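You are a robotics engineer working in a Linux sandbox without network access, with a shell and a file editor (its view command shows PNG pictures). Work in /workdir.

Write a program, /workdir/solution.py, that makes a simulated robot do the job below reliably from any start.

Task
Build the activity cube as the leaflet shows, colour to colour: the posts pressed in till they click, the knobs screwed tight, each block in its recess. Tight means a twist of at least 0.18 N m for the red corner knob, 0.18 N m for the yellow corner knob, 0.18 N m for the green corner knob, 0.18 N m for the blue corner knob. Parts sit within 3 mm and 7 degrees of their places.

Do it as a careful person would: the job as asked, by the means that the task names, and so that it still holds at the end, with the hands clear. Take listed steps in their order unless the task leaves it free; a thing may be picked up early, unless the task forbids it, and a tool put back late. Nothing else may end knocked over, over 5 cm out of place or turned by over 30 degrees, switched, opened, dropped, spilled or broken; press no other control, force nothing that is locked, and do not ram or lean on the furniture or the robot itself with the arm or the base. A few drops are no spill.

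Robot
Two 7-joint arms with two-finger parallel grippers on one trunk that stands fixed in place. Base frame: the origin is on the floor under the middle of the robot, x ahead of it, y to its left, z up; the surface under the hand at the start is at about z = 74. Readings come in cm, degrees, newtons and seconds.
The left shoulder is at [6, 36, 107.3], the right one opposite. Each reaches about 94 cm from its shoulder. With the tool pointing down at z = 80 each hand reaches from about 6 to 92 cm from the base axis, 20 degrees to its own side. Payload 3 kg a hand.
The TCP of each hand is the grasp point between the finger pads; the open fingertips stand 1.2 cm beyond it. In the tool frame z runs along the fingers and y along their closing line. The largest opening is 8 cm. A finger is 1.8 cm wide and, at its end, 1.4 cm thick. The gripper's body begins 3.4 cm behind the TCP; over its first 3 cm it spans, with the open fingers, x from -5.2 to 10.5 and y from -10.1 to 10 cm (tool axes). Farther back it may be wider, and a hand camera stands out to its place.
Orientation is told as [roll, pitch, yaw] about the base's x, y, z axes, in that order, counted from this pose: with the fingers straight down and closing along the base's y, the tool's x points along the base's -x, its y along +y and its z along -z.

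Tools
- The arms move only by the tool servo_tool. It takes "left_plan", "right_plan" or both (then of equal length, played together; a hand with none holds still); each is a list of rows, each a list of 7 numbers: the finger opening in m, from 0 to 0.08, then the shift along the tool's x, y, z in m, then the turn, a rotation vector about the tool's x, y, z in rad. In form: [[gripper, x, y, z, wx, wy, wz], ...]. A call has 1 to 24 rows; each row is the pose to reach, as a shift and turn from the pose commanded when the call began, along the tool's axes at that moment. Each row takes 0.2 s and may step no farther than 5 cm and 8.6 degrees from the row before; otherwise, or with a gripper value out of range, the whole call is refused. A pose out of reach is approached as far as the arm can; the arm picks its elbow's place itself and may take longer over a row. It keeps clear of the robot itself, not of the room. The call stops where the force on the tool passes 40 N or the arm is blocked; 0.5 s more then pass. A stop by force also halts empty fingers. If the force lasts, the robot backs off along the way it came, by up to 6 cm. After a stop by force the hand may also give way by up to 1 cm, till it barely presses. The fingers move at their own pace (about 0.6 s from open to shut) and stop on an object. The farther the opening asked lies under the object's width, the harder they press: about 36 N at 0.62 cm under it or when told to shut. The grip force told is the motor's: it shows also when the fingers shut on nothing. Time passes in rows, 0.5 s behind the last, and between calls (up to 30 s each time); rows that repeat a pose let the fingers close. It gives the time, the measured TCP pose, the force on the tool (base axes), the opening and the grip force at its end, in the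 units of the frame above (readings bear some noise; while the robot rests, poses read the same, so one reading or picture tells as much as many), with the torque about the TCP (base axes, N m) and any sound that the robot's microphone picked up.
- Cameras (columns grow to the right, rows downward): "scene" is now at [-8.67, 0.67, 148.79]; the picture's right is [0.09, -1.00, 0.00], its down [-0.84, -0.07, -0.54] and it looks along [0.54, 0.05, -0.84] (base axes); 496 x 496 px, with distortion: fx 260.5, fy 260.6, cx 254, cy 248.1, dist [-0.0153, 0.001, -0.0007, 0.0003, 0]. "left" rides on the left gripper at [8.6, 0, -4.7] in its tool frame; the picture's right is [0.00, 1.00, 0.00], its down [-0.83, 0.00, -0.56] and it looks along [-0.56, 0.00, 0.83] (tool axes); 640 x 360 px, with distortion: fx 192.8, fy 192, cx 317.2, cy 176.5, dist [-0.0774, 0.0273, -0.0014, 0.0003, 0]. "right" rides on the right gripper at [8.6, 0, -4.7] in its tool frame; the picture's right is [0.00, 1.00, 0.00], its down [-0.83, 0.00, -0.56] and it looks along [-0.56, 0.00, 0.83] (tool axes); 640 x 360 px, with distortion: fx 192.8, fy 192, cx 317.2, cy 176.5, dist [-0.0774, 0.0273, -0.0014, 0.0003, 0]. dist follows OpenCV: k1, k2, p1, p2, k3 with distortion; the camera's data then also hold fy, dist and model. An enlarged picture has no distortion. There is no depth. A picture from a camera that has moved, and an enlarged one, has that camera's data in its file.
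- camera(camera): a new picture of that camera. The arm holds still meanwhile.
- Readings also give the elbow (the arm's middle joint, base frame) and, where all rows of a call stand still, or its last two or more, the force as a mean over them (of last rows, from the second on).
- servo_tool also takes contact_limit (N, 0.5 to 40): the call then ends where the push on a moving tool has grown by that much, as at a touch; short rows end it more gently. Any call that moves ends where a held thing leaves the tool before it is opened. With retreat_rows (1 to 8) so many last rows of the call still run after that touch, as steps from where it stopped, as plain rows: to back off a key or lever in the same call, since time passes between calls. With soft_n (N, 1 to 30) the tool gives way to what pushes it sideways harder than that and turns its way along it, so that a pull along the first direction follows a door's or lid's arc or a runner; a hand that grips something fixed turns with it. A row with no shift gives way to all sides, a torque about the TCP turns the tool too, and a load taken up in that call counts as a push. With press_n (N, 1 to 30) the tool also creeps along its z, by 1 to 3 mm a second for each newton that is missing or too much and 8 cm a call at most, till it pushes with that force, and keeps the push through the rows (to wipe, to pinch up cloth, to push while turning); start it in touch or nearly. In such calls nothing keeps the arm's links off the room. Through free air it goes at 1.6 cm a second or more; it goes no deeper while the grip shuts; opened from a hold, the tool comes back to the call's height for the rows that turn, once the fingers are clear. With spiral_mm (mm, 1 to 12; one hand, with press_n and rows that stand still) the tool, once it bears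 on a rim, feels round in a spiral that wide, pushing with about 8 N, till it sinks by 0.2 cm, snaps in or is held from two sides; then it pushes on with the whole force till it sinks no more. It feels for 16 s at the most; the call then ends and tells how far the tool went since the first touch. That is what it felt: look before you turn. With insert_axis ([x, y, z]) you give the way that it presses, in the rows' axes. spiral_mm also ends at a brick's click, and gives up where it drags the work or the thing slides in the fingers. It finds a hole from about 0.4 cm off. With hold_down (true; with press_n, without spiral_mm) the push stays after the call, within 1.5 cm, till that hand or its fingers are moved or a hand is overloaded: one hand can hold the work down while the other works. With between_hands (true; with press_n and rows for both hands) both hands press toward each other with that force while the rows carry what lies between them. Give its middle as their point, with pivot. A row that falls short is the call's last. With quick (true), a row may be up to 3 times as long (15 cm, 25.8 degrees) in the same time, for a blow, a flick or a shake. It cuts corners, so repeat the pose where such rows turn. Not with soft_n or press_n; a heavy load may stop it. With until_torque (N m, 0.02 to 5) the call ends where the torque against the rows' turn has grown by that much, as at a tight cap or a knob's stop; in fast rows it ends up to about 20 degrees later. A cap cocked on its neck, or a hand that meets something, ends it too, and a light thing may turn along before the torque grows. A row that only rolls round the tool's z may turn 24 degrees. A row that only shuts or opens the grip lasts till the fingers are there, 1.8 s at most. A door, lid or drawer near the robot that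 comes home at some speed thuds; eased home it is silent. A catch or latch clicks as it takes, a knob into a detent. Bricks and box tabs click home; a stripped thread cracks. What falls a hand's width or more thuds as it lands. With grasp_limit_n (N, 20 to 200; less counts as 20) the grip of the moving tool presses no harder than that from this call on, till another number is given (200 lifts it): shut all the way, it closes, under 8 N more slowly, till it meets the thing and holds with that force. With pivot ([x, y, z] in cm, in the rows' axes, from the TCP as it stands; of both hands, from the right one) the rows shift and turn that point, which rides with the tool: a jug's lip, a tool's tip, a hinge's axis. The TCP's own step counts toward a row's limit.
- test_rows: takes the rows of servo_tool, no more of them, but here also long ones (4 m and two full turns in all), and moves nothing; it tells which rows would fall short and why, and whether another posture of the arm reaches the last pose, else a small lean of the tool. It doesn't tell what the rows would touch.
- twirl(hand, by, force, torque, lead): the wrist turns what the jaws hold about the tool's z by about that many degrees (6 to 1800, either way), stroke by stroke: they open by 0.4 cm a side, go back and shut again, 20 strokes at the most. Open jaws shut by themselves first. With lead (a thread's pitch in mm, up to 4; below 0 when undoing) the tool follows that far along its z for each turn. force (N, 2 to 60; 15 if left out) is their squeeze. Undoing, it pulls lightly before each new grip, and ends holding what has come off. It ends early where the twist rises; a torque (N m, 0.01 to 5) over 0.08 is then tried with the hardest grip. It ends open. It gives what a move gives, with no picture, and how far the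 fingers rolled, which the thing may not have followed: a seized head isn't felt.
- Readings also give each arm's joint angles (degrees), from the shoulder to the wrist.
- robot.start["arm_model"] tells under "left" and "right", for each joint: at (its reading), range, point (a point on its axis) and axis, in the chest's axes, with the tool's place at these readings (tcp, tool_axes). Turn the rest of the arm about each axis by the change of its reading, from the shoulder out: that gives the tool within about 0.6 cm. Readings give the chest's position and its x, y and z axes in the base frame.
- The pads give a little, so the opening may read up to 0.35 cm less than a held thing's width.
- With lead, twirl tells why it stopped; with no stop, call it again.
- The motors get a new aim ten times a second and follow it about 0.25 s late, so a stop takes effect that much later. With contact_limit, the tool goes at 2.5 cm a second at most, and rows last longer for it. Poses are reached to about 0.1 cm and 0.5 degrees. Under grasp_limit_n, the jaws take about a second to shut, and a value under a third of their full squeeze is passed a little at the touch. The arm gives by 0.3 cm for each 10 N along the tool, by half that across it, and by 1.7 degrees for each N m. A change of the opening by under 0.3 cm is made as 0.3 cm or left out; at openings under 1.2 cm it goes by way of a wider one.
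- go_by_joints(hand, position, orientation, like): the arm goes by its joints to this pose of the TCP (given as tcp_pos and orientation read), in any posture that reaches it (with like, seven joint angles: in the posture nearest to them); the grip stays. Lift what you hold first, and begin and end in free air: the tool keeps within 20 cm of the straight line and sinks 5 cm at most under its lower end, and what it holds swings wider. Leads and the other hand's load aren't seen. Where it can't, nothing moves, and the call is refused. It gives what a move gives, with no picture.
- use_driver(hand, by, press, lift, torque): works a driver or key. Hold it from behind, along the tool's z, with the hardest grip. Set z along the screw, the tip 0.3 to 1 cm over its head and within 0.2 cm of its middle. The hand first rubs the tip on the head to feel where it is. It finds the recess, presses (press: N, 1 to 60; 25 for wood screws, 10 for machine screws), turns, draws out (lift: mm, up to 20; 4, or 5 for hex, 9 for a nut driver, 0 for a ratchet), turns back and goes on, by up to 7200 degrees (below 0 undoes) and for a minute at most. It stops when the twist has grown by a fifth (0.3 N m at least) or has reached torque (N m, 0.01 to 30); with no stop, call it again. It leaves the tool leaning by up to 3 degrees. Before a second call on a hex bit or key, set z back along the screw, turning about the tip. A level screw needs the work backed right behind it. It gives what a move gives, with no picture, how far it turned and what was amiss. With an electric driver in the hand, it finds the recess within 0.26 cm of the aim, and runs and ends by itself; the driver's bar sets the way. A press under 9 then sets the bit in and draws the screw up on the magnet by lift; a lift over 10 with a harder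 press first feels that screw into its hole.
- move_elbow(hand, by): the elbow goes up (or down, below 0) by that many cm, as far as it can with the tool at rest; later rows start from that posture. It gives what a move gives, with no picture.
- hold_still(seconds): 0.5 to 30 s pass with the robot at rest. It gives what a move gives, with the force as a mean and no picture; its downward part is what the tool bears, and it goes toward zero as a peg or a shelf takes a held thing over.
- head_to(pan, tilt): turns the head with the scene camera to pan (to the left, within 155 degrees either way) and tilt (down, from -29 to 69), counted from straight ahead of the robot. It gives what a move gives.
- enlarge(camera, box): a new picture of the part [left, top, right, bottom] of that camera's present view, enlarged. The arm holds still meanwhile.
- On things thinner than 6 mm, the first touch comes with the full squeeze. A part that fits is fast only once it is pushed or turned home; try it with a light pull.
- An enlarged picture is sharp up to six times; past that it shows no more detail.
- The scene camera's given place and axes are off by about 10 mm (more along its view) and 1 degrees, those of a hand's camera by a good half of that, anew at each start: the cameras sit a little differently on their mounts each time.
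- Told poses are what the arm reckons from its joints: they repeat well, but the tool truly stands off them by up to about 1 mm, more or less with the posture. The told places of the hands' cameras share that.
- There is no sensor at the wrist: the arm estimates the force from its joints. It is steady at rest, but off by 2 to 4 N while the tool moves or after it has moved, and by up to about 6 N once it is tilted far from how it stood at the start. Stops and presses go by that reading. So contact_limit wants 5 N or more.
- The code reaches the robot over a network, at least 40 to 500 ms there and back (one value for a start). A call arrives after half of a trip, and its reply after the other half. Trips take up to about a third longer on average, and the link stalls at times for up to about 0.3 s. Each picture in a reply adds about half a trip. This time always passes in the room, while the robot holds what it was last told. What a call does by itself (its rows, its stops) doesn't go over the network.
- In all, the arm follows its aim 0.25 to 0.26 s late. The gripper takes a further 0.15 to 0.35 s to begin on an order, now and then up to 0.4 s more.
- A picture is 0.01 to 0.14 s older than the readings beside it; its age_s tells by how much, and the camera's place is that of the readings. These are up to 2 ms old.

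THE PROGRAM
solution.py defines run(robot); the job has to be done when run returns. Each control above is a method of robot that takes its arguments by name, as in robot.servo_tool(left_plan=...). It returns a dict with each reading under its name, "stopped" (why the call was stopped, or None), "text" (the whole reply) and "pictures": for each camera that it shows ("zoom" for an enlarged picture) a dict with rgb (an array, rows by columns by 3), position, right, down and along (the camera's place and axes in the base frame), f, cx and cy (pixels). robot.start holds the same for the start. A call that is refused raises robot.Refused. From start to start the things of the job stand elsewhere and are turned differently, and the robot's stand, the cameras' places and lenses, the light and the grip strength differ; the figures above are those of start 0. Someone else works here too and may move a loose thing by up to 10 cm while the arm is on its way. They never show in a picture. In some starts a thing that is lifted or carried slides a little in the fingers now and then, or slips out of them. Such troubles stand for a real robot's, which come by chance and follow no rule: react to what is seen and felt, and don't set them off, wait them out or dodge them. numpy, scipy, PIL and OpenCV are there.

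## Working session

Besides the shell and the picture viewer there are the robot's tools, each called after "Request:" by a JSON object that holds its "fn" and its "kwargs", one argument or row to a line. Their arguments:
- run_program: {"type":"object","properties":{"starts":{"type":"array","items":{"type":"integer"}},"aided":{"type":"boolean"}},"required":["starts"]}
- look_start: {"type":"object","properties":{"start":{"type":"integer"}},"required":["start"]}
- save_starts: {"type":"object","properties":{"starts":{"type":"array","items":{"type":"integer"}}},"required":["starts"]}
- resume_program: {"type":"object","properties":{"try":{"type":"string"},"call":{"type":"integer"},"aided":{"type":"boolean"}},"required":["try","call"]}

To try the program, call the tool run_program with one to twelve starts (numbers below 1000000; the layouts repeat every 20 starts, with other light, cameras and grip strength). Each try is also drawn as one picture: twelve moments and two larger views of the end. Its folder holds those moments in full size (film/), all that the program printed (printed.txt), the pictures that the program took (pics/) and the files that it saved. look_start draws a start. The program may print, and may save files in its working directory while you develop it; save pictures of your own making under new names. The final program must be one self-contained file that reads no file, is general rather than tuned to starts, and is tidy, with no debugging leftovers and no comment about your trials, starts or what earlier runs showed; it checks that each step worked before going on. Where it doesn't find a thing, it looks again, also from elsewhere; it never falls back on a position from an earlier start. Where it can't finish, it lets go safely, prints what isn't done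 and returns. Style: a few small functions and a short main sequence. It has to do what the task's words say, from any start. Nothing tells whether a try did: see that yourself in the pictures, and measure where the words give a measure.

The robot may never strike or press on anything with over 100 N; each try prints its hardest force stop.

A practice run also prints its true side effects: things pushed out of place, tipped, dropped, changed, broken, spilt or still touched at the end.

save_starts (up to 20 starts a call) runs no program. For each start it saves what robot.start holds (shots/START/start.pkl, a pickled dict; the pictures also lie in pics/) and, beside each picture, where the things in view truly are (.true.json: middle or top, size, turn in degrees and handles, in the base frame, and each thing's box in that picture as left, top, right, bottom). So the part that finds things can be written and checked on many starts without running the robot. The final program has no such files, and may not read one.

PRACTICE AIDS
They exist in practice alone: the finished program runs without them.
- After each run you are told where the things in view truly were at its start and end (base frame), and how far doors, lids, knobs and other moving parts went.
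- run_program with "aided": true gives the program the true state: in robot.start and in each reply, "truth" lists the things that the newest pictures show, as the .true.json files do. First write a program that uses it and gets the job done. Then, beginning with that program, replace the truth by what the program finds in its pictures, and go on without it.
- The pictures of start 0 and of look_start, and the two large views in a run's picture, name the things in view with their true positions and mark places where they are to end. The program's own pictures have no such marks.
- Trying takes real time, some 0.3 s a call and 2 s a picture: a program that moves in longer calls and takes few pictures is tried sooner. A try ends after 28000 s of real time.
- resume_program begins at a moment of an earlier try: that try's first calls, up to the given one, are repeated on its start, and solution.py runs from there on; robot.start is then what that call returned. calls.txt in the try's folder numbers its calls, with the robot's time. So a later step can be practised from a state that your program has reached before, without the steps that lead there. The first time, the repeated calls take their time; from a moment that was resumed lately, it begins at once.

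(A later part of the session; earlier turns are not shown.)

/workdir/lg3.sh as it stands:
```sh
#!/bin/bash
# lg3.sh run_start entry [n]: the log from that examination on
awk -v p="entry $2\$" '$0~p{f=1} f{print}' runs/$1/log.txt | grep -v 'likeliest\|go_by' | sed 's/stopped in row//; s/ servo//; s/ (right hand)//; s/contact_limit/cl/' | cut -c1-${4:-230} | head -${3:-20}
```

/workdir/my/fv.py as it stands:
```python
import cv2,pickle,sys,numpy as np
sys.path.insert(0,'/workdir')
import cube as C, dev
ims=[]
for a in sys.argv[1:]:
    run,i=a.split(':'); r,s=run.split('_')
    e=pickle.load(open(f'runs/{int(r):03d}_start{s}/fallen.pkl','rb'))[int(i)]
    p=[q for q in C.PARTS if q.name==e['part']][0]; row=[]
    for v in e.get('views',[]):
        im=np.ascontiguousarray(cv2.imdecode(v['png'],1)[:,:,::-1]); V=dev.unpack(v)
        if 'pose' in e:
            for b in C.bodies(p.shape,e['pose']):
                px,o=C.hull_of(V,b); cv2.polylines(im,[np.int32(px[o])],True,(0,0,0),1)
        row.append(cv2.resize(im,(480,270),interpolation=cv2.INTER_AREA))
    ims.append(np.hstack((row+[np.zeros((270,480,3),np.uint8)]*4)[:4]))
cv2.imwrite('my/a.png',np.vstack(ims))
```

Request:
{"fn": "run_program", "kwargs": {
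  "starts": [1,11,0,4,5,15,3,8,12,7,9,14],
  "aided": true
}}

```text
start 1: the program ran to its end; ended at 732 s after 393 calls; force stops 0; side effects: none; picture: runs/037_start1/film.png
truly, at the start (base frame, cm): cube base middle [55.0, 2.1, 75.0], turned -86.0 degrees; orange sun panel middle [56.8, -20.9, 78.6], turned -90.0 degrees; purple star panel middle [44.4, -20.9, 78.6], turned -90.0 degrees; teal raindrop panel middle [63.0, -20.9, 78.6], turned -90.0 degrees; pink heart panel middle [50.6, -20.9, 78.6], turned -90.0 degrees; cube lid middle [57.9, 29.0, 76.4], turned -90.0 degrees; red round block middle [44.0, 26.2, 75.9], turned -90.0 degrees; blue square block middle [44.0, 37.8, 75.9], turned -90.0 degrees; green triangle block middle [43.7, 32.5, 75.9], turned -60.0 degrees; yellow hexagon block middle [43.9, 20.4, 75.9], turned -90.0 degrees; red corner post middle [50.6, -31.4, 80.4], turned -90.0 degrees; red corner knob middle [56.8, -37.2, 75.4], turned -135.0 degrees; yellow corner post middle [63.0, -31.4, 80.4], turned -90.0 degrees; yellow corner knob middle [44.4, -37.2, 75.4], turned -135.0 degrees; green corner post middle [44.4, -31.4, 80.4], turned -90.0 degrees; green corner knob middle [63.0, -37.2, 75.4], turned -135.0 degrees
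truly, at the end (base frame, cm): cube base middle [55.0, 2.1, 75.0], turned -86.0 degrees; orange sun panel middle [50.5, -16.9, 78.6], turned -111.0 degrees; purple star panel middle [33.8, -9.6, 75.4], turned -110.0 degrees; teal raindrop panel middle [61.7, 2.6, 80.2], turned -86.0 degrees; pink heart panel middle [54.6, 8.8, 80.2], turned -176.0 degrees; cube lid middle [57.9, 29.0, 76.4], turned -90.0 degrees; red round block middle [44.0, 26.2, 75.9], turned -90.0 degrees; blue square block middle [44.0, 37.8, 75.9], turned -90.0 degrees; green triangle block middle [43.7, 32.5, 75.9], turned -60.0 degrees; yellow hexagon block middle [43.9, 20.4, 75.9], turned -90.0 degrees; red corner post middle [47.7, 8.4, 80.9], turned -86.0 degrees; red corner knob middle [44.6, -32.1, 75.4], turned -156.0 degrees; yellow corner post middle [48.7, -5.2, 80.9], turned -86.0 degrees; yellow corner knob middle [33.1, -27.6, 75.4], turned -156.0 degrees; green corner post middle [62.3, -4.2, 80.9], turned -86.0 degrees; green corner knob middle [50.4, -34.4, 75.4], turned -156.0 degrees
first 5
teal panel ([60.1, -20.4, 79.7], -90.0, 48)
    seen 0 tilt 48.0 0.77
      askew 54.0 tip 1.0
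  -> teal panel ([51.0, -49.8, 78.2], 0.0, 0)
  installed
purple panel ([33.8, -9.6, 75.4], -110.0, 105)
    seen 1 tilt 105.0 0.71
END purple panel the hand finds no way to it ([33.8, -9.6, 75.4], -110.0, 105)
cpu 89

start 11: the program ran to its end; ended at 790 s after 444 calls; force stops 0; side effects: none; picture: runs/037_start11/film.png
truly, at the start (base frame, cm): cube base middle [66.1, 5.0, 75.0], turned -91.0 degrees; orange sun panel middle [68.1, -17.8, 78.6], turned -90.0 degrees; purple star panel middle [55.7, -17.8, 78.6], turned -90.0 degrees; teal raindrop panel middle [74.3, -17.7, 78.6], turned -90.0 degrees; pink heart panel middle [61.9, -17.8, 78.6], turned -90.0 degrees; cube lid middle [68.6, 30.8, 76.4], turned -90.0 degrees; red round block middle [54.7, 27.9, 75.9], turned -90.0 degrees; blue square block middle [54.7, 39.5, 75.9], turned -90.0 degrees; green triangle block middle [54.4, 34.1, 75.9], turned -60.0 degrees; yellow hexagon block middle [54.7, 22.1, 75.9], turned -90.0 degrees; red corner post middle [61.9, -28.3, 80.4], turned -90.0 degrees; red corner knob middle [68.1, -34.1, 75.4], turned -135.0 degrees; yellow corner post middle [74.3, -28.2, 80.4], turned -90.0 degrees; yellow corner knob middle [55.7, -34.1, 75.4], turned -135.0 degrees; green corner post middle [55.7, -28.3, 80.4], turned -90.0 degrees; green corner knob middle [74.3, -34.0, 75.4], turned -135.0 degrees
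truly, at the end (base frame, cm): cube base middle [60.0, 5.1, 75.0], turned -91.0 degrees; orange sun panel middle [65.5, -14.5, 79.2], turned -91.0 degrees; purple star panel middle [59.8, -1.7, 80.2], turned 179.0 degrees; teal raindrop panel middle [66.8, 4.9, 80.2], turned -91.0 degrees; pink heart panel middle [60.2, 11.9, 80.2], turned 179.0 degrees; cube lid middle [68.6, 30.8, 76.4], turned -90.0 degrees; red round block middle [54.7, 27.9, 75.9], turned -90.0 degrees; blue square block middle [54.7, 39.5, 75.9], turned -90.0 degrees; green triangle block middle [54.4, 34.1, 75.9], turned -60.0 degrees; yellow hexagon block middle [54.7, 22.1, 75.9], turned -90.0 degrees; red corner post middle [53.4, 12.0, 80.9], turned -91.0 degrees; red corner knob middle [68.0, -34.0, 75.4], turned -135.0 degrees; yellow corner post middle [53.0, -1.6, 80.9], turned -92.0 degrees; yellow corner knob middle [55.6, -34.1, 75.4], turned -135.0 degrees; green corner post middle [66.6, -1.9, 80.9], turned -92.0 degrees; green corner knob middle [74.2, -34.0, 75.4], turned -135.0 degrees
first 5
    seen 0 tilt 0.0 0.97
  -> teal panel ([73.5, -17.3, 81.2], -90.0, 0)
  installed
purple panel ([55.4, -20.8, 79.9], -85.0, 13)
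    seen 1 tilt 13.0 0.95
      askew 0.0 tip 1.0
  -> purple panel ([62.2, -46.8, 78.2], -90.0, 0)
  installed
orange panel ([65.5, -14.5, 79.2], -91.0, 6)
END orange panel it cannot be made out where it fell ([65.5, -14.5, 79.2], -91.0, 6)
cpu 115

start 0: the program ran to its end; ended at 478 s after 289 calls; force stops 0; side effects: none; picture: runs/037_start0/film.png
truly, at the start (base frame, cm): cube base middle [44.6, 6.8, 75.0], turned -90.0 degrees; orange sun panel middle [46.9, -17.8, 78.6], turned -90.0 degrees; purple star panel middle [34.5, -17.8, 78.6], turned -90.0 degrees; teal raindrop panel middle [53.1, -17.8, 78.6], turned -90.0 degrees; pink heart panel middle [40.7, -17.8, 78.6], turned -90.0 degrees; cube lid middle [47.2, 33.3, 76.4], turned -92.0 degrees; red round block middle [33.2, 30.8, 75.9], turned -92.0 degrees; blue square block middle [33.5, 42.4, 75.9], turned -92.0 degrees; green triangle block middle [33.1, 37.1, 75.9], turned -62.0 degrees; yellow hexagon block middle [33.0, 25.0, 75.9], turned -92.0 degrees; red corner post middle [40.7, -28.3, 80.4], turned -90.0 degrees; red corner knob middle [46.9, -34.1, 75.4], turned -135.0 degrees; yellow corner post middle [53.1, -28.3, 80.4], turned -90.0 degrees; yellow corner knob middle [34.5, -34.1, 75.4], turned -135.0 degrees; green corner post middle [34.5, -28.3, 80.4], turned -90.0 degrees; green corner knob middle [53.1, -34.1, 75.4], turned -135.0 degrees
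truly, at the end (base frame, cm): cube base middle [44.6, 6.8, 75.0], turned -90.0 degrees; orange sun panel middle [46.8, -17.8, 78.6], turned -90.0 degrees; purple star panel middle [26.7, -15.8, 75.2], turned -97.0 degrees; teal raindrop panel middle [51.4, 6.8, 80.2], turned -90.0 degrees; pink heart panel middle [44.6, 13.7, 80.2], turned 180.0 degrees; cube lid middle [47.2, 33.3, 76.4], turned -92.0 degrees; red round block middle [33.2, 30.8, 75.9], turned -92.0 degrees; blue square block middle [33.5, 42.4, 75.9], turned -92.0 degrees; green triangle block middle [33.1, 37.1, 75.9], turned -62.0 degrees; yellow hexagon block middle [33.0, 25.0, 75.9], turned -92.0 degrees; red corner post middle [37.8, 13.6, 80.9], turned -90.0 degrees; red corner knob middle [46.8, -34.1, 75.4], turned -135.0 degrees; yellow corner post middle [37.8, 0.0, 80.9], turned -90.0 degrees; yellow corner knob middle [34.4, -34.1, 75.4], turned -135.0 degrees; green corner post middle [51.4, 0.0, 80.9], turned -90.0 degrees; green corner knob middle [53.0, -34.1, 75.4], turned -135.0 degrees
first 6
purple panel ([26.7, -15.8, 75.2], -97.0, 80)
    seen 0 tilt 100.0 0.76
END purple panel the hand finds no way to it ([26.7, -15.8, 75.2], -97.0, 80)
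cpu 55

start 4: the program ran to its end; ended at 444 s after 284 calls; force stops 0; side effects: none; picture: runs/037_start4/film.png
truly, at the start (base frame, cm): cube base middle [59.0, -2.8, 75.0], turned -90.0 degrees; orange sun panel middle [60.2, -24.5, 78.6], turned -90.0 degrees; purple star panel middle [47.8, -24.6, 78.6], turned -90.0 degrees; teal raindrop panel middle [66.4, -24.5, 78.6], turned -90.0 degrees; pink heart panel middle [54.0, -24.6, 78.6], turned -90.0 degrees; cube lid middle [61.5, 26.3, 76.4], turned -94.0 degrees; red round block middle [47.4, 24.3, 75.9], turned -94.0 degrees; blue square block middle [48.2, 35.9, 75.9], turned -94.0 degrees; green triangle block middle [47.6, 30.6, 75.9], turned -64.0 degrees; yellow hexagon block middle [47.0, 18.5, 75.9], turned -94.0 degrees; red corner post middle [54.1, -35.1, 80.4], turned -90.0 degrees; red corner knob middle [60.3, -40.8, 75.4], turned -135.0 degrees; yellow corner post middle [66.5, -35.0, 80.4], turned -90.0 degrees; yellow corner knob middle [47.9, -40.9, 75.4], turned -135.0 degrees; green corner post middle [47.9, -35.1, 80.4], turned -90.0 degrees; green corner knob middle [66.5, -40.8, 75.4], turned -135.0 degrees
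truly, at the end (base frame, cm): cube base middle [59.0, -2.8, 75.0], turned -90.0 degrees; orange sun panel middle [60.2, -24.5, 78.6], turned -90.0 degrees; purple star panel middle [38.1, -0.9, 74.3], turned 126.0 degrees; teal raindrop panel middle [65.9, -2.8, 80.2], turned -90.0 degrees; pink heart panel middle [59.0, 4.0, 80.2], turned 180.0 degrees; cube lid middle [61.5, 26.3, 76.4], turned -94.0 degrees; red round block middle [47.4, 24.3, 75.9], turned -94.0 degrees; blue square block middle [48.2, 35.9, 75.9], turned -94.0 degrees; green triangle block middle [47.6, 30.6, 75.9], turned -64.0 degrees; yellow hexagon block middle [47.0, 18.5, 75.9], turned -94.0 degrees; red corner post middle [52.2, 4.0, 80.9], turned -90.0 degrees; red corner knob middle [60.3, -40.8, 75.4], turned -135.0 degrees; yellow corner post middle [52.2, -9.6, 80.9], turned -90.0 degrees; yellow corner knob middle [47.9, -40.9, 75.4], turned -135.0 degrees; green corner post middle [65.8, -9.6, 80.9], turned -90.0 degrees; green corner knob middle [66.5, -40.8, 75.4], turned -135.0 degrees
first 6
purple panel ([38.1, -0.9, 74.3], 126.0, 90)
END purple panel it is not to be seen ([38.1, -0.9, 74.3], 126.0, 90)
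cpu 35

start 5: the program ran to its end; ended at 570 s after 286 calls; force stops 0; side effects: none; picture: runs/037_start5/film.png
truly, at the start (base frame, cm): cube base middle [59.0, 11.3, 75.0], turned -90.0 degrees; orange sun panel middle [60.8, -10.5, 78.6], turned -90.0 degrees; purple star panel middle [48.4, -10.4, 78.6], turned -90.0 degrees; teal raindrop panel middle [67.0, -10.5, 78.6], turned -90.0 degrees; pink heart panel middle [54.6, -10.5, 78.6], turned -90.0 degrees; cube lid middle [61.5, 37.8, 76.4], turned -90.0 degrees; red round block middle [47.6, 34.9, 75.9], turned -90.0 degrees; blue square block middle [47.6, 46.5, 75.9], turned -90.0 degrees; green triangle block middle [47.3, 41.2, 75.9], turned -60.0 degrees; yellow hexagon block middle [47.6, 29.1, 75.9], turned -90.0 degrees; red corner post middle [54.5, -21.0, 80.4], turned -90.0 degrees; red corner knob middle [60.7, -26.8, 75.4], turned -135.0 degrees; yellow corner post middle [66.9, -21.0, 80.4], turned -90.0 degrees; yellow corner knob middle [48.3, -26.7, 75.4], turned -135.0 degrees; green corner post middle [48.3, -20.9, 80.4], turned -90.0 degrees; green corner knob middle [66.9, -26.8, 75.4], turned -135.0 degrees
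truly, at the end (base frame, cm): cube base middle [55.1, 11.4, 75.0], turned -90.0 degrees; orange sun panel middle [60.7, -10.5, 78.6], turned -90.0 degrees; purple star panel middle [37.2, 1.8, 74.3], turned 142.0 degrees; teal raindrop panel middle [61.9, 11.5, 80.2], turned -90.0 degrees; pink heart panel middle [55.0, 18.2, 80.2], turned -180.0 degrees; cube lid middle [61.5, 37.8, 76.4], turned -90.0 degrees; red round block middle [47.6, 34.9, 75.9], turned -90.0 degrees; blue square block middle [47.6, 46.5, 75.9], turned -90.0 degrees; green triangle block middle [47.3, 41.2, 75.9], turned -60.0 degrees; yellow hexagon block middle [47.6, 29.1, 75.9], turned -90.0 degrees; red corner post middle [48.3, 18.1, 80.9], turned -90.0 degrees; red corner knob middle [60.7, -26.8, 75.4], turned -135.0 degrees; yellow corner post middle [48.4, 4.5, 80.9], turned -90.0 degrees; yellow corner knob middle [48.3, -26.7, 75.4], turned -135.0 degrees; green corner post middle [61.9, 4.6, 80.9], turned -90.0 degrees; green corner knob middle [66.9, -26.8, 75.4], turned -135.0 degrees
first 6
purple panel ([37.2, 1.8, 74.3], 142.0, 90)
    seen 0 tilt 90.0 0.76
END purple panel the hand finds no way to it ([37.2, 1.8, 74.3], 142.0, 90)
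cpu 64

start 15: the program ran to its end; ended at 848 s after 404 calls; force stops 0; side effects: none; picture: runs/037_start15/film.png
truly, at the start (base frame, cm): cube base middle [59.0, 11.3, 75.0], turned -90.0 degrees; orange sun panel middle [61.0, -10.7, 78.6], turned -90.0 degrees; purple star panel middle [48.6, -10.7, 78.6], turned -90.0 degrees; teal raindrop panel middle [67.2, -10.7, 78.6], turned -90.0 degrees; pink heart panel middle [54.8, -10.7, 78.6], turned -90.0 degrees; cube lid middle [61.5, 37.8, 76.4], turned -90.0 degrees; red round block middle [47.6, 34.9, 75.9], turned -90.0 degrees; blue square block middle [47.6, 46.5, 75.9], turned -90.0 degrees; green triangle block middle [47.3, 41.2, 75.9], turned -60.0 degrees; yellow hexagon block middle [47.6, 29.1, 75.9], turned -90.0 degrees; red corner post middle [54.8, -21.2, 80.4], turned -90.0 degrees; red corner knob middle [61.0, -27.0, 75.4], turned -135.0 degrees; yellow corner post middle [67.2, -21.2, 80.4], turned -90.0 degrees; yellow corner knob middle [48.6, -27.0, 75.4], turned -135.0 degrees; green corner post middle [48.6, -21.2, 80.4], turned -90.0 degrees; green corner knob middle [67.2, -27.0, 75.4], turned -135.0 degrees
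truly, at the end (base frame, cm): cube base middle [54.3, 12.4, 75.0], turned -87.0 degrees; orange sun panel middle [61.3, -10.6, 78.6], turned -91.0 degrees; purple star panel middle [56.2, -2.2, 76.0], turned -87.0 degrees; teal raindrop panel middle [61.1, 12.8, 80.2], turned -87.0 degrees; pink heart panel middle [54.1, 19.2, 80.2], turned -177.0 degrees; cube lid middle [61.5, 37.8, 76.4], turned -90.0 degrees; red round block middle [47.6, 34.9, 75.9], turned -90.0 degrees; blue square block middle [47.6, 46.5, 75.9], turned -90.0 degrees; green triangle block middle [47.3, 41.2, 75.9], turned -60.0 degrees; yellow hexagon block middle [47.6, 29.1, 75.9], turned -90.0 degrees; red corner post middle [47.2, 18.9, 80.9], turned -87.0 degrees; red corner knob middle [61.1, -26.9, 75.4], turned -135.0 degrees; yellow corner post middle [47.8, 5.4, 80.9], turned -87.0 degrees; yellow corner knob middle [48.7, -26.8, 75.4], turned -135.0 degrees; green corner post middle [61.4, 6.0, 80.9], turned -87.0 degrees; green corner knob middle [67.3, -26.9, 75.4], turned -135.0 degrees
first 6
purple panel ([55.5, -10.9, 77.3], -91.0, 90)
    seen 0 tilt 90.0 0.71
      askew 72.0 tip 0.0
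523 teal panel Setback: the fingers did not close on it
    seen 1 tilt 90.0 0.77
      askew 72.0 tip 0.0
635 teal panel Setback: the fingers did not close on it
    seen 2 tilt 88.0 0.83
      askew 58.0 tip 0.0
756 teal panel Setback: the fingers did not close on it
    seen 3 tilt 90.0 0.86
END purple panel the hand finds no way to it ([56.2, -2.2, 76.0], -87.0, 90)
cpu 229

start 3: the program ran to its end; ended at 643 s after 373 calls; force stops 0; side effects: none; picture: runs/037_start3/film.png
truly, at the start (base frame, cm): cube base middle [62.2, 3.8, 75.0], turned -91.0 degrees; orange sun panel middle [64.5, -21.3, 78.6], turned -90.0 degrees; purple star panel middle [52.1, -21.3, 78.6], turned -90.0 degrees; teal raindrop panel middle [70.7, -21.3, 78.6], turned -90.0 degrees; pink heart panel middle [58.3, -21.3, 78.6], turned -90.0 degrees; cube lid middle [64.8, 30.1, 76.4], turned -90.0 degrees; red round block middle [50.8, 27.3, 75.9], turned -90.0 degrees; blue square block middle [50.9, 38.9, 75.9], turned -90.0 degrees; green triangle block middle [50.6, 33.5, 75.9], turned -60.0 degrees; yellow hexagon block middle [50.8, 21.5, 75.9], turned -90.0 degrees; red corner post middle [58.3, -31.8, 80.4], turned -90.0 degrees; red corner knob middle [64.5, -37.6, 75.4], turned -135.0 degrees; yellow corner post middle [70.7, -31.8, 80.4], turned -90.0 degrees; yellow corner knob middle [52.1, -37.6, 75.4], turned -135.0 degrees; green corner post middle [52.1, -31.8, 80.4], turned -90.0 degrees; green corner knob middle [70.7, -37.6, 75.4], turned -135.0 degrees
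truly, at the end (base frame, cm): cube base middle [60.6, 3.9, 75.0], turned -91.0 degrees; orange sun panel middle [53.8, 4.0, 80.2], turned -91.0 degrees; purple star panel middle [60.6, -2.8, 80.2], turned 179.0 degrees; teal raindrop panel middle [67.4, 3.9, 80.2], turned -91.0 degrees; pink heart panel middle [60.7, 10.7, 80.2], turned 179.0 degrees; cube lid middle [64.8, 30.1, 76.4], turned -90.0 degrees; red round block middle [50.8, 27.3, 75.9], turned -90.0 degrees; blue square block middle [50.9, 38.9, 75.9], turned -90.0 degrees; green triangle block middle [50.6, 33.5, 75.9], turned -60.0 degrees; yellow hexagon block middle [50.8, 21.5, 75.9], turned -90.0 degrees; red corner post middle [53.9, 10.8, 80.9], turned -91.0 degrees; red corner knob middle [62.4, -37.4, 75.4], turned -130.0 degrees; yellow corner post middle [53.8, -2.8, 80.9], turned -91.0 degrees; yellow corner knob middle [50.0, -38.4, 75.4], turned -130.0 degrees; green corner post middle [67.4, -2.9, 80.9], turned -91.0 degrees; green corner knob middle [68.6, -36.9, 75.4], turned -130.0 degrees
first 7
orange panel ([60.4, -22.6, 77.3], -97.0, 90)
    seen 0 tilt 90.0 0.84
      askew 70.0 tip 1.0
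  -> orange panel ([58.4, -50.4, 78.2], -90.0, 0)
  installed
cpu 49

start 8: the program ran to its end; ended at 620 s after 392 calls; force stops 0; side effects: none; picture: runs/037_start8/film.png
truly, at the start (base frame, cm): cube base middle [62.4, 8.0, 75.0], turned -95.0 degrees; orange sun panel middle [64.6, -14.2, 78.6], turned -90.0 degrees; purple star panel middle [52.2, -14.2, 78.6], turned -90.0 degrees; teal raindrop panel middle [70.8, -14.2, 78.6], turned -90.0 degrees; pink heart panel middle [58.4, -14.2, 78.6], turned -90.0 degrees; cube lid middle [64.6, 34.8, 76.4], turned -93.0 degrees; red round block middle [50.5, 32.5, 75.9], turned -93.0 degrees; blue square block middle [51.1, 44.1, 75.9], turned -93.0 degrees; green triangle block middle [50.6, 38.8, 75.9], turned -63.0 degrees; yellow hexagon block middle [50.3, 26.7, 75.9], turned -93.0 degrees; red corner post middle [58.4, -24.7, 80.4], turned -90.0 degrees; red corner knob middle [64.6, -30.5, 75.4], turned -135.0 degrees; yellow corner post middle [70.8, -24.7, 80.4], turned -90.0 degrees; yellow corner knob middle [52.2, -30.5, 75.4], turned -135.0 degrees; green corner post middle [52.2, -24.7, 80.4], turned -90.0 degrees; green corner knob middle [70.8, -30.5, 75.4], turned -135.0 degrees
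truly, at the end (base frame, cm): cube base middle [57.5, 8.2, 75.0], turned -96.0 degrees; orange sun panel middle [50.7, 8.9, 80.2], turned -96.0 degrees; purple star panel middle [56.8, 1.4, 80.2], turned 174.0 degrees; teal raindrop panel middle [64.2, 7.6, 80.2], turned -96.0 degrees; pink heart panel middle [58.1, 15.0, 80.2], turned 175.0 degrees; cube lid middle [64.6, 34.8, 76.4], turned -93.0 degrees; red round block middle [50.5, 32.5, 75.9], turned -93.0 degrees; blue square block middle [51.1, 44.1, 75.9], turned -93.0 degrees; green triangle block middle [50.6, 38.8, 75.9], turned -63.0 degrees; yellow hexagon block middle [50.3, 26.7, 75.9], turned -93.0 degrees; red corner post middle [51.4, 15.7, 80.9], turned -96.0 degrees; red corner knob middle [65.4, -33.1, 75.4], turned -136.0 degrees; yellow corner post middle [50.1, 2.1, 80.9], turned -95.0 degrees; yellow corner knob middle [53.0, -32.8, 75.4], turned -136.0 degrees; green corner post middle [63.6, 0.8, 80.9], turned -96.0 degrees; green corner knob middle [71.6, -33.3, 75.4], turned -136.0 degrees
first 7
orange panel ([66.5, -16.5, 77.1], -136.0, 77)
    seen 0 tilt 77.0 0.75
      askew 50.0 tip 1.0
  -> orange panel ([57.7, -44.1, 78.2], -180.0, 0)
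  installed
cpu 58

start 12: the program ran to its end; ended at 532 s after 336 calls; force stops 0; side effects: none; picture: runs/037_start12/film.png
truly, at the start (base frame, cm): cube base middle [51.9, -2.8, 75.0], turned -90.0 degrees; orange sun panel middle [53.9, -24.8, 78.6], turned -90.0 degrees; purple star panel middle [41.5, -24.8, 78.6], turned -90.0 degrees; teal raindrop panel middle [60.1, -24.8, 78.6], turned -90.0 degrees; pink heart panel middle [47.7, -24.8, 78.6], turned -90.0 degrees; cube lid middle [54.4, 23.7, 76.4], turned -90.0 degrees; red round block middle [40.5, 20.8, 75.9], turned -90.0 degrees; blue square block middle [40.5, 32.4, 75.9], turned -90.0 degrees; green triangle block middle [40.3, 27.1, 75.9], turned -60.0 degrees; yellow hexagon block middle [40.5, 15.0, 75.9], turned -90.0 degrees; red corner post middle [47.7, -35.3, 80.4], turned -90.0 degrees; red corner knob middle [53.9, -41.1, 75.4], turned -135.0 degrees; yellow corner post middle [60.1, -35.3, 80.4], turned -90.0 degrees; yellow corner knob middle [41.5, -41.1, 75.4], turned -135.0 degrees; green corner post middle [41.5, -35.3, 80.4], turned -90.0 degrees; green corner knob middle [60.1, -41.1, 75.4], turned -135.0 degrees
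truly, at the end (base frame, cm): cube base middle [51.9, -2.7, 75.0], turned -90.0 degrees; orange sun panel middle [63.8, -26.4, 76.2], turned -80.0 degrees; purple star panel middle [51.9, -9.5, 80.2], turned -180.0 degrees; teal raindrop panel middle [58.7, -2.6, 80.2], turned -90.0 degrees; pink heart panel middle [51.8, 4.2, 80.2], turned -180.0 degrees; cube lid middle [54.4, 23.7, 76.4], turned -90.0 degrees; red round block middle [40.5, 20.8, 75.9], turned -90.0 degrees; blue square block middle [40.5, 32.4, 75.9], turned -90.0 degrees; green triangle block middle [40.3, 27.1, 75.9], turned -60.0 degrees; yellow hexagon block middle [40.5, 15.0, 75.9], turned -90.0 degrees; red corner post middle [45.1, 4.1, 80.9], turned -90.0 degrees; red corner knob middle [53.9, -41.1, 75.4], turned -135.0 degrees; yellow corner post middle [45.1, -9.5, 80.9], turned -90.0 degrees; yellow corner knob middle [41.5, -41.1, 75.4], turned -135.0 degrees; green corner post middle [58.7, -9.5, 80.9], turned -90.0 degrees; green corner knob middle [60.1, -41.1, 75.4], turned -135.0 degrees
first 7
   (slip)
orange panel ([63.8, -26.4, 76.2], -80.0, 111)
    seen 0 tilt 112.0 0.77
END orange panel the hand finds no way to it ([63.8, -26.4, 76.2], -80.0, 111)
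cpu 62

start 7: the program ran to its end; ended at 778 s after 370 calls; force stops 0; side effects: none; picture: runs/037_start7/film.png
truly, at the start (base frame, cm): cube base middle [60.6, 3.3, 75.0], turned -66.0 degrees; orange sun panel middle [64.6, -21.3, 78.6], turned -90.0 degrees; purple star panel middle [52.2, -21.3, 78.6], turned -90.0 degrees; teal raindrop panel middle [70.8, -21.3, 78.6], turned -90.0 degrees; pink heart panel middle [58.4, -21.3, 78.6], turned -90.0 degrees; cube lid middle [64.9, 30.7, 76.4], turned -92.0 degrees; red round block middle [50.9, 28.1, 75.9], turned -92.0 degrees; blue square block middle [51.2, 39.7, 75.9], turned -92.0 degrees; green triangle block middle [50.8, 34.4, 75.9], turned -62.0 degrees; yellow hexagon block middle [50.7, 22.3, 75.9], turned -92.0 degrees; red corner post middle [58.4, -31.8, 80.4], turned -90.0 degrees; red corner knob middle [64.6, -37.6, 75.4], turned -135.0 degrees; yellow corner post middle [70.8, -31.8, 80.4], turned -90.0 degrees; yellow corner knob middle [52.2, -37.6, 75.4], turned -135.0 degrees; green corner post middle [52.2, -31.8, 80.4], turned -90.0 degrees; green corner knob middle [70.8, -37.6, 75.4], turned -135.0 degrees
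truly, at the end (base frame, cm): cube base middle [60.7, 3.2, 75.0], turned -65.0 degrees; orange sun panel middle [64.6, -21.3, 78.6], turned -90.0 degrees; purple star panel middle [52.2, -21.3, 78.6], turned -90.0 degrees; teal raindrop panel middle [70.8, -20.1, 78.6], turned -90.0 degrees; pink heart panel middle [58.4, -21.3, 78.6], turned -90.0 degrees; cube lid middle [64.9, 30.7, 76.4], turned -92.0 degrees; red round block middle [50.9, 28.1, 75.9], turned -92.0 degrees; blue square block middle [51.2, 39.7, 75.9], turned -92.0 degrees; green triangle block middle [50.8, 34.4, 75.9], turned -62.0 degrees; yellow hexagon block middle [50.7, 22.3, 75.9], turned -92.0 degrees; red corner post middle [51.7, 6.5, 80.9], turned 24.0 degrees; red corner knob middle [65.3, -37.8, 75.4], turned -134.0 degrees; yellow corner post middle [57.4, -5.8, 80.9], turned -156.0 degrees; yellow corner knob middle [52.2, -37.7, 75.4], turned -135.0 degrees; green corner post middle [69.7, -0.2, 80.9], turned 114.0 degrees; green corner knob middle [70.8, -37.6, 75.4], turned -135.0 degrees
first 1
green post ([47.8, -41.2, 76.3], 87.0, 106)
    seen 0 tilt 107.0 0.84
      askew 10.0 tip 1.0
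  -> green post ([56.5, -50.3, 80.0], 91.0, 0)
  installed
yellow post ([70.7, -28.7, 80.4], -90.0, 37)
    seen 1 tilt 36.0 0.89
      askew 0.0 tip 1.0
  -> yellow post ([56.3, -50.1, 80.0], -180.0, 0)
  installed
red post ([60.6, -42.2, 76.0], 169.0, 104)
    seen 2 tilt 104.0 0.95
      askew 0.0 tip 1.0
  -> red post ([56.6, -50.2, 80.0], 1.0, 0)
  installed
cpu 153

start 9: the program ran to its end; ended at 959 s after 435 calls; force stops 0; side effects: none; picture: runs/037_start9/film.png
truly, at the start (base frame, cm): cube base middle [65.7, 5.2, 75.0], turned -90.0 degrees; orange sun panel middle [68.1, -17.8, 78.6], turned -90.0 degrees; purple star panel middle [55.7, -17.8, 78.6], turned -90.0 degrees; teal raindrop panel middle [74.3, -17.8, 78.6], turned -90.0 degrees; pink heart panel middle [61.9, -17.8, 78.6], turned -90.0 degrees; cube lid middle [68.3, 31.1, 76.4], turned -89.0 degrees; red round block middle [54.4, 28.1, 75.9], turned -89.0 degrees; blue square block middle [54.3, 39.7, 75.9], turned -89.0 degrees; green triangle block middle [54.1, 34.3, 75.9], turned -59.0 degrees; yellow hexagon block middle [54.5, 22.3, 75.9], turned -89.0 degrees; red corner post middle [61.9, -28.3, 80.4], turned -90.0 degrees; red corner knob middle [68.1, -34.1, 75.4], turned -135.0 degrees; yellow corner post middle [74.3, -28.3, 80.4], turned -90.0 degrees; yellow corner knob middle [55.7, -34.1, 75.4], turned -135.0 degrees; green corner post middle [55.7, -28.3, 80.4], turned -90.0 degrees; green corner knob middle [74.3, -34.1, 75.4], turned -135.0 degrees
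truly, at the end (base frame, cm): cube base middle [59.8, 5.2, 75.0], turned -90.0 degrees; orange sun panel middle [68.0, -17.5, 78.6], turned -90.0 degrees; purple star panel middle [55.6, -17.5, 78.6], turned -90.0 degrees; teal raindrop panel middle [74.2, -17.5, 78.6], turned -90.0 degrees; pink heart panel middle [61.8, -17.5, 78.6], turned -90.0 degrees; cube lid middle [68.3, 31.1, 76.4], turned -89.0 degrees; red round block middle [54.4, 28.1, 75.9], turned -89.0 degrees; blue square block middle [54.3, 39.7, 75.9], turned -89.0 degrees; green triangle block middle [54.1, 34.3, 75.9], turned -59.0 degrees; yellow hexagon block middle [54.5, 22.3, 75.9], turned -89.0 degrees; red corner post middle [53.0, 12.0, 80.9], turned 0.0 degrees; red corner knob middle [68.1, -33.8, 75.4], turned -135.0 degrees; yellow corner post middle [53.0, -1.6, 80.9], turned 179.0 degrees; yellow corner knob middle [56.2, -33.5, 75.4], turned -128.0 degrees; green corner post middle [66.6, -1.6, 80.9], turned 90.0 degrees; green corner knob middle [74.3, -33.8, 75.4], turned -135.0 degrees
first 1
green post ([55.6, -38.8, 76.2], 113.0, 103)
    seen 0 tilt 103.0 0.87
      askew 10.0 tip 1.0
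  -> green post ([61.6, -46.9, 80.0], 91.0, 0)
  installed
yellow post ([69.0, -28.0, 77.1], -93.0, 90)
    seen 1 tilt 90.0 0.98
      askew 20.0 tip 0.0
    seen 2 tilt 90.0 0.94
      askew 0.0 tip 1.0
  -> yellow post ([61.6, -46.6, 80.0], -180.0, 0)
  installed
red post ([68.6, -28.7, 77.1], -95.0, 90)
    seen 3 tilt 90.0 0.85
      askew 20.0 tip 1.0
  -> red post ([61.6, -46.4, 80.0], -6.0, 0)
  installed
cpu 234

start 14: the program ran to its end; ended at 279 s after 155 calls; force stops 0; side effects: none; picture: runs/037_start14/film.png
truly, at the start (base frame, cm): cube base middle [59.0, 4.2, 75.0], turned -90.0 degrees; orange sun panel middle [61.0, -17.8, 78.6], turned -90.0 degrees; purple star panel middle [48.6, -17.8, 78.6], turned -90.0 degrees; teal raindrop panel middle [67.2, -17.8, 78.6], turned -90.0 degrees; pink heart panel middle [54.8, -17.8, 78.6], turned -90.0 degrees; cube lid middle [61.5, 30.8, 76.4], turned -90.0 degrees; red round block middle [47.6, 27.9, 75.9], turned -90.0 degrees; blue square block middle [47.6, 39.5, 75.9], turned -90.0 degrees; green triangle block middle [47.3, 34.1, 75.9], turned -60.0 degrees; yellow hexagon block middle [47.6, 22.1, 75.9], turned -90.0 degrees; red corner post middle [54.8, -28.3, 80.4], turned -90.0 degrees; red corner knob middle [61.0, -34.1, 75.4], turned -135.0 degrees; yellow corner post middle [67.2, -28.3, 80.4], turned -90.0 degrees; yellow corner knob middle [48.6, -34.1, 75.4], turned -135.0 degrees; green corner post middle [48.6, -28.3, 80.4], turned -90.0 degrees; green corner knob middle [67.2, -34.1, 75.4], turned -135.0 degrees
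truly, at the end (base frame, cm): cube base middle [59.0, 4.3, 75.0], turned -90.0 degrees; orange sun panel middle [61.0, -17.8, 78.6], turned -90.0 degrees; purple star panel middle [48.6, -17.4, 78.6], turned -90.0 degrees; teal raindrop panel middle [67.2, -17.8, 78.6], turned -90.0 degrees; pink heart panel middle [54.8, -17.8, 78.6], turned -90.0 degrees; cube lid middle [61.5, 30.8, 76.4], turned -90.0 degrees; red round block middle [47.6, 27.9, 75.9], turned -90.0 degrees; blue square block middle [47.6, 39.5, 75.9], turned -90.0 degrees; green triangle block middle [47.3, 34.1, 75.9], turned -60.0 degrees; yellow hexagon block middle [47.6, 22.1, 75.9], turned -90.0 degrees; red corner post middle [54.8, -28.3, 80.4], turned -90.0 degrees; red corner knob middle [61.0, -34.1, 75.4], turned -135.0 degrees; yellow corner post middle [67.2, -28.3, 80.4], turned -90.0 degrees; yellow corner knob middle [48.6, -34.1, 75.4], turned -135.0 degrees; green corner post middle [41.7, -19.1, 75.1], turned 2.0 degrees; green corner knob middle [67.2, -34.1, 75.4], turned -135.0 degrees
first 1
green post ([51.6, -28.0, 80.5], -90.0, 36)
green post ([51.3, -27.2, 81.1], -90.0, 43)
green post ([41.7, -19.1, 75.1], 2.0, 90)
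    seen 0 tilt 90.0 0.95
END green post the hand finds no way to it ([41.7, -19.1, 75.1], 2.0, 90)
cpu 67
```

```bash
cd /workdir; for i in 0 1 2; do ./lg3.sh 037_start15 $i 9 200 | tail -6 | grep -v "^ *[0-9]*   r .*\(102\.\|103\.\)"; done; ./lg3.sh 037_start3 0 9 200 | tail -6; python my/fv.py 37_11:2 37_14:0 37_15:0 37_15:2
```

```text
 504 =  plan askew 72.0 hand [ 52.69 -14.88  78.14] z [ 0.26  0.27 -0.93] x [-0.95  0.22 -0.2 ] op 6.2 hold [0.   5.26 1.19] [-0.   -0.94  0.34] | put [ 51.47 -40.62  85.36] z [ 0.34 -0.   -0.94] x [-
 509   r  [51.41, -16.33, 88.82] [18.5, -11.3, -13.3] F [1.7, 0.5, 1.6] w 6.2  
 512 . r {'cl': 10} [51.43, -16.17, 82.79] [18.6, -11.9, -13.3] F [1.7, 1.0, 0.4] w 6.2  
 516 . r {'cl': 10} [52.68, -14.92, 78.14] [18.6, -11.8, -12.8] F [2.2, 1.9, 1.0] w 6.2  
 518   r  [52.7, -15.03, 78.36] [18.3, -11.8, -12.7] F [-1.3, 1.5, 8.1] w 0.0  
 616 =  plan askew 72.0 hand [ 52.7  -11.54  78.11] z [-0.15  0.34 -0.93] x [-0.97  0.12  0.2 ] op 6.8 hold [-0.  -4.7  1.4] [ 0.    0.98 -0.17] | put [ 55.07 -44.02  84.8 ] z [-0.   -0.17 -0.98] x [-
 621   r  [53.5, -13.24, 88.78] [18.9, 11.5, -6.6] F [1.5, 1.6, 1.4] w 6.76  
 624 . r {'cl': 10} [53.46, -13.26, 82.71] [18.8, 11.6, -7.6] F [0.5, 2.2, 2.1] w 6.76  
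 628 . r {'cl': 10} [52.72, -11.48, 78.17] [18.8, 11.6, -7.1] F [0.8, 0.9, 1.6] w 6.76  
 630   r  [52.67, -11.52, 78.13] [18.6, 11.5, -7.1] F [-0.1, 1.9, 2.1] w 0.0  
 732 =  plan askew 58.0 hand [57.11 -8.19 78.52] z [ 0.49  0.22 -0.85] x [ 0.87 -0.07  0.48] op 5.1 hold [0.   5.26 5.39] [-0.   -0.94  0.34] | put [ 55.07 -41.21  85.36] z [-0.   -0.34 -0.94] x [-0. 
 738   r  [54.71, -9.24, 88.71] [-15.0, 28.7, 175.4] F [2.6, 1.0, 1.5] w 5.12  
 741 . r {'cl': 10} [54.67, -9.33, 82.78] [-15.0, 28.7, 175.4] F [0.8, 1.4, 1.5] w 5.12  
 746 . r {'cl': 10} [57.18, -8.13, 78.61] [-15.1, 29.1, 175.4] F [1.2, 1.3, 1.0] w 5.12  
 752   r  [57.22, -8.29, 78.89] [-16.5, 28.9, 174.4] F [3.5, -2.8, 8.5] w 2.08  
 531 =  plan askew 70.0 hand [ 58.53 -20.87  77.95] z [ 0.34 -0.04 -0.94] x [-0.11 -0.99 -0.  ] op 6.0 hold [0.  1.6 7. ] [-0. -0. -1.] | put [ 58.4  -46.48  81.  ] z [ 0.  0. -1.] x [-0. -1.  0.] tip
 533   r  [56.83, -20.61, 102.9] [-19.6, 0.0, 83.5] F [0.4, -0.4, 0.5] w 6.06  
 534   r  [56.97, -20.82, 88.67] [-20.1, 0.1, 83.4] F [0.7, -0.8, -0.8] w 6.06  
 538 . r {'cl': 10} [56.82, -20.63, 82.72] [-20.0, -0.4, 83.4] F [0.6, -1.7, 0.8] w 6.06  
 542 . r {'cl': 10} [58.52, -20.89, 77.88] [-19.4, -0.3, 83.4] F [0.5, -1.0, -0.8] w 6.06  
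 549   r  [58.61, -20.74, 78.8] [-21.9, -0.7, 83.0] F [-5.8, 0.0, 17.0] w 2.78  
```

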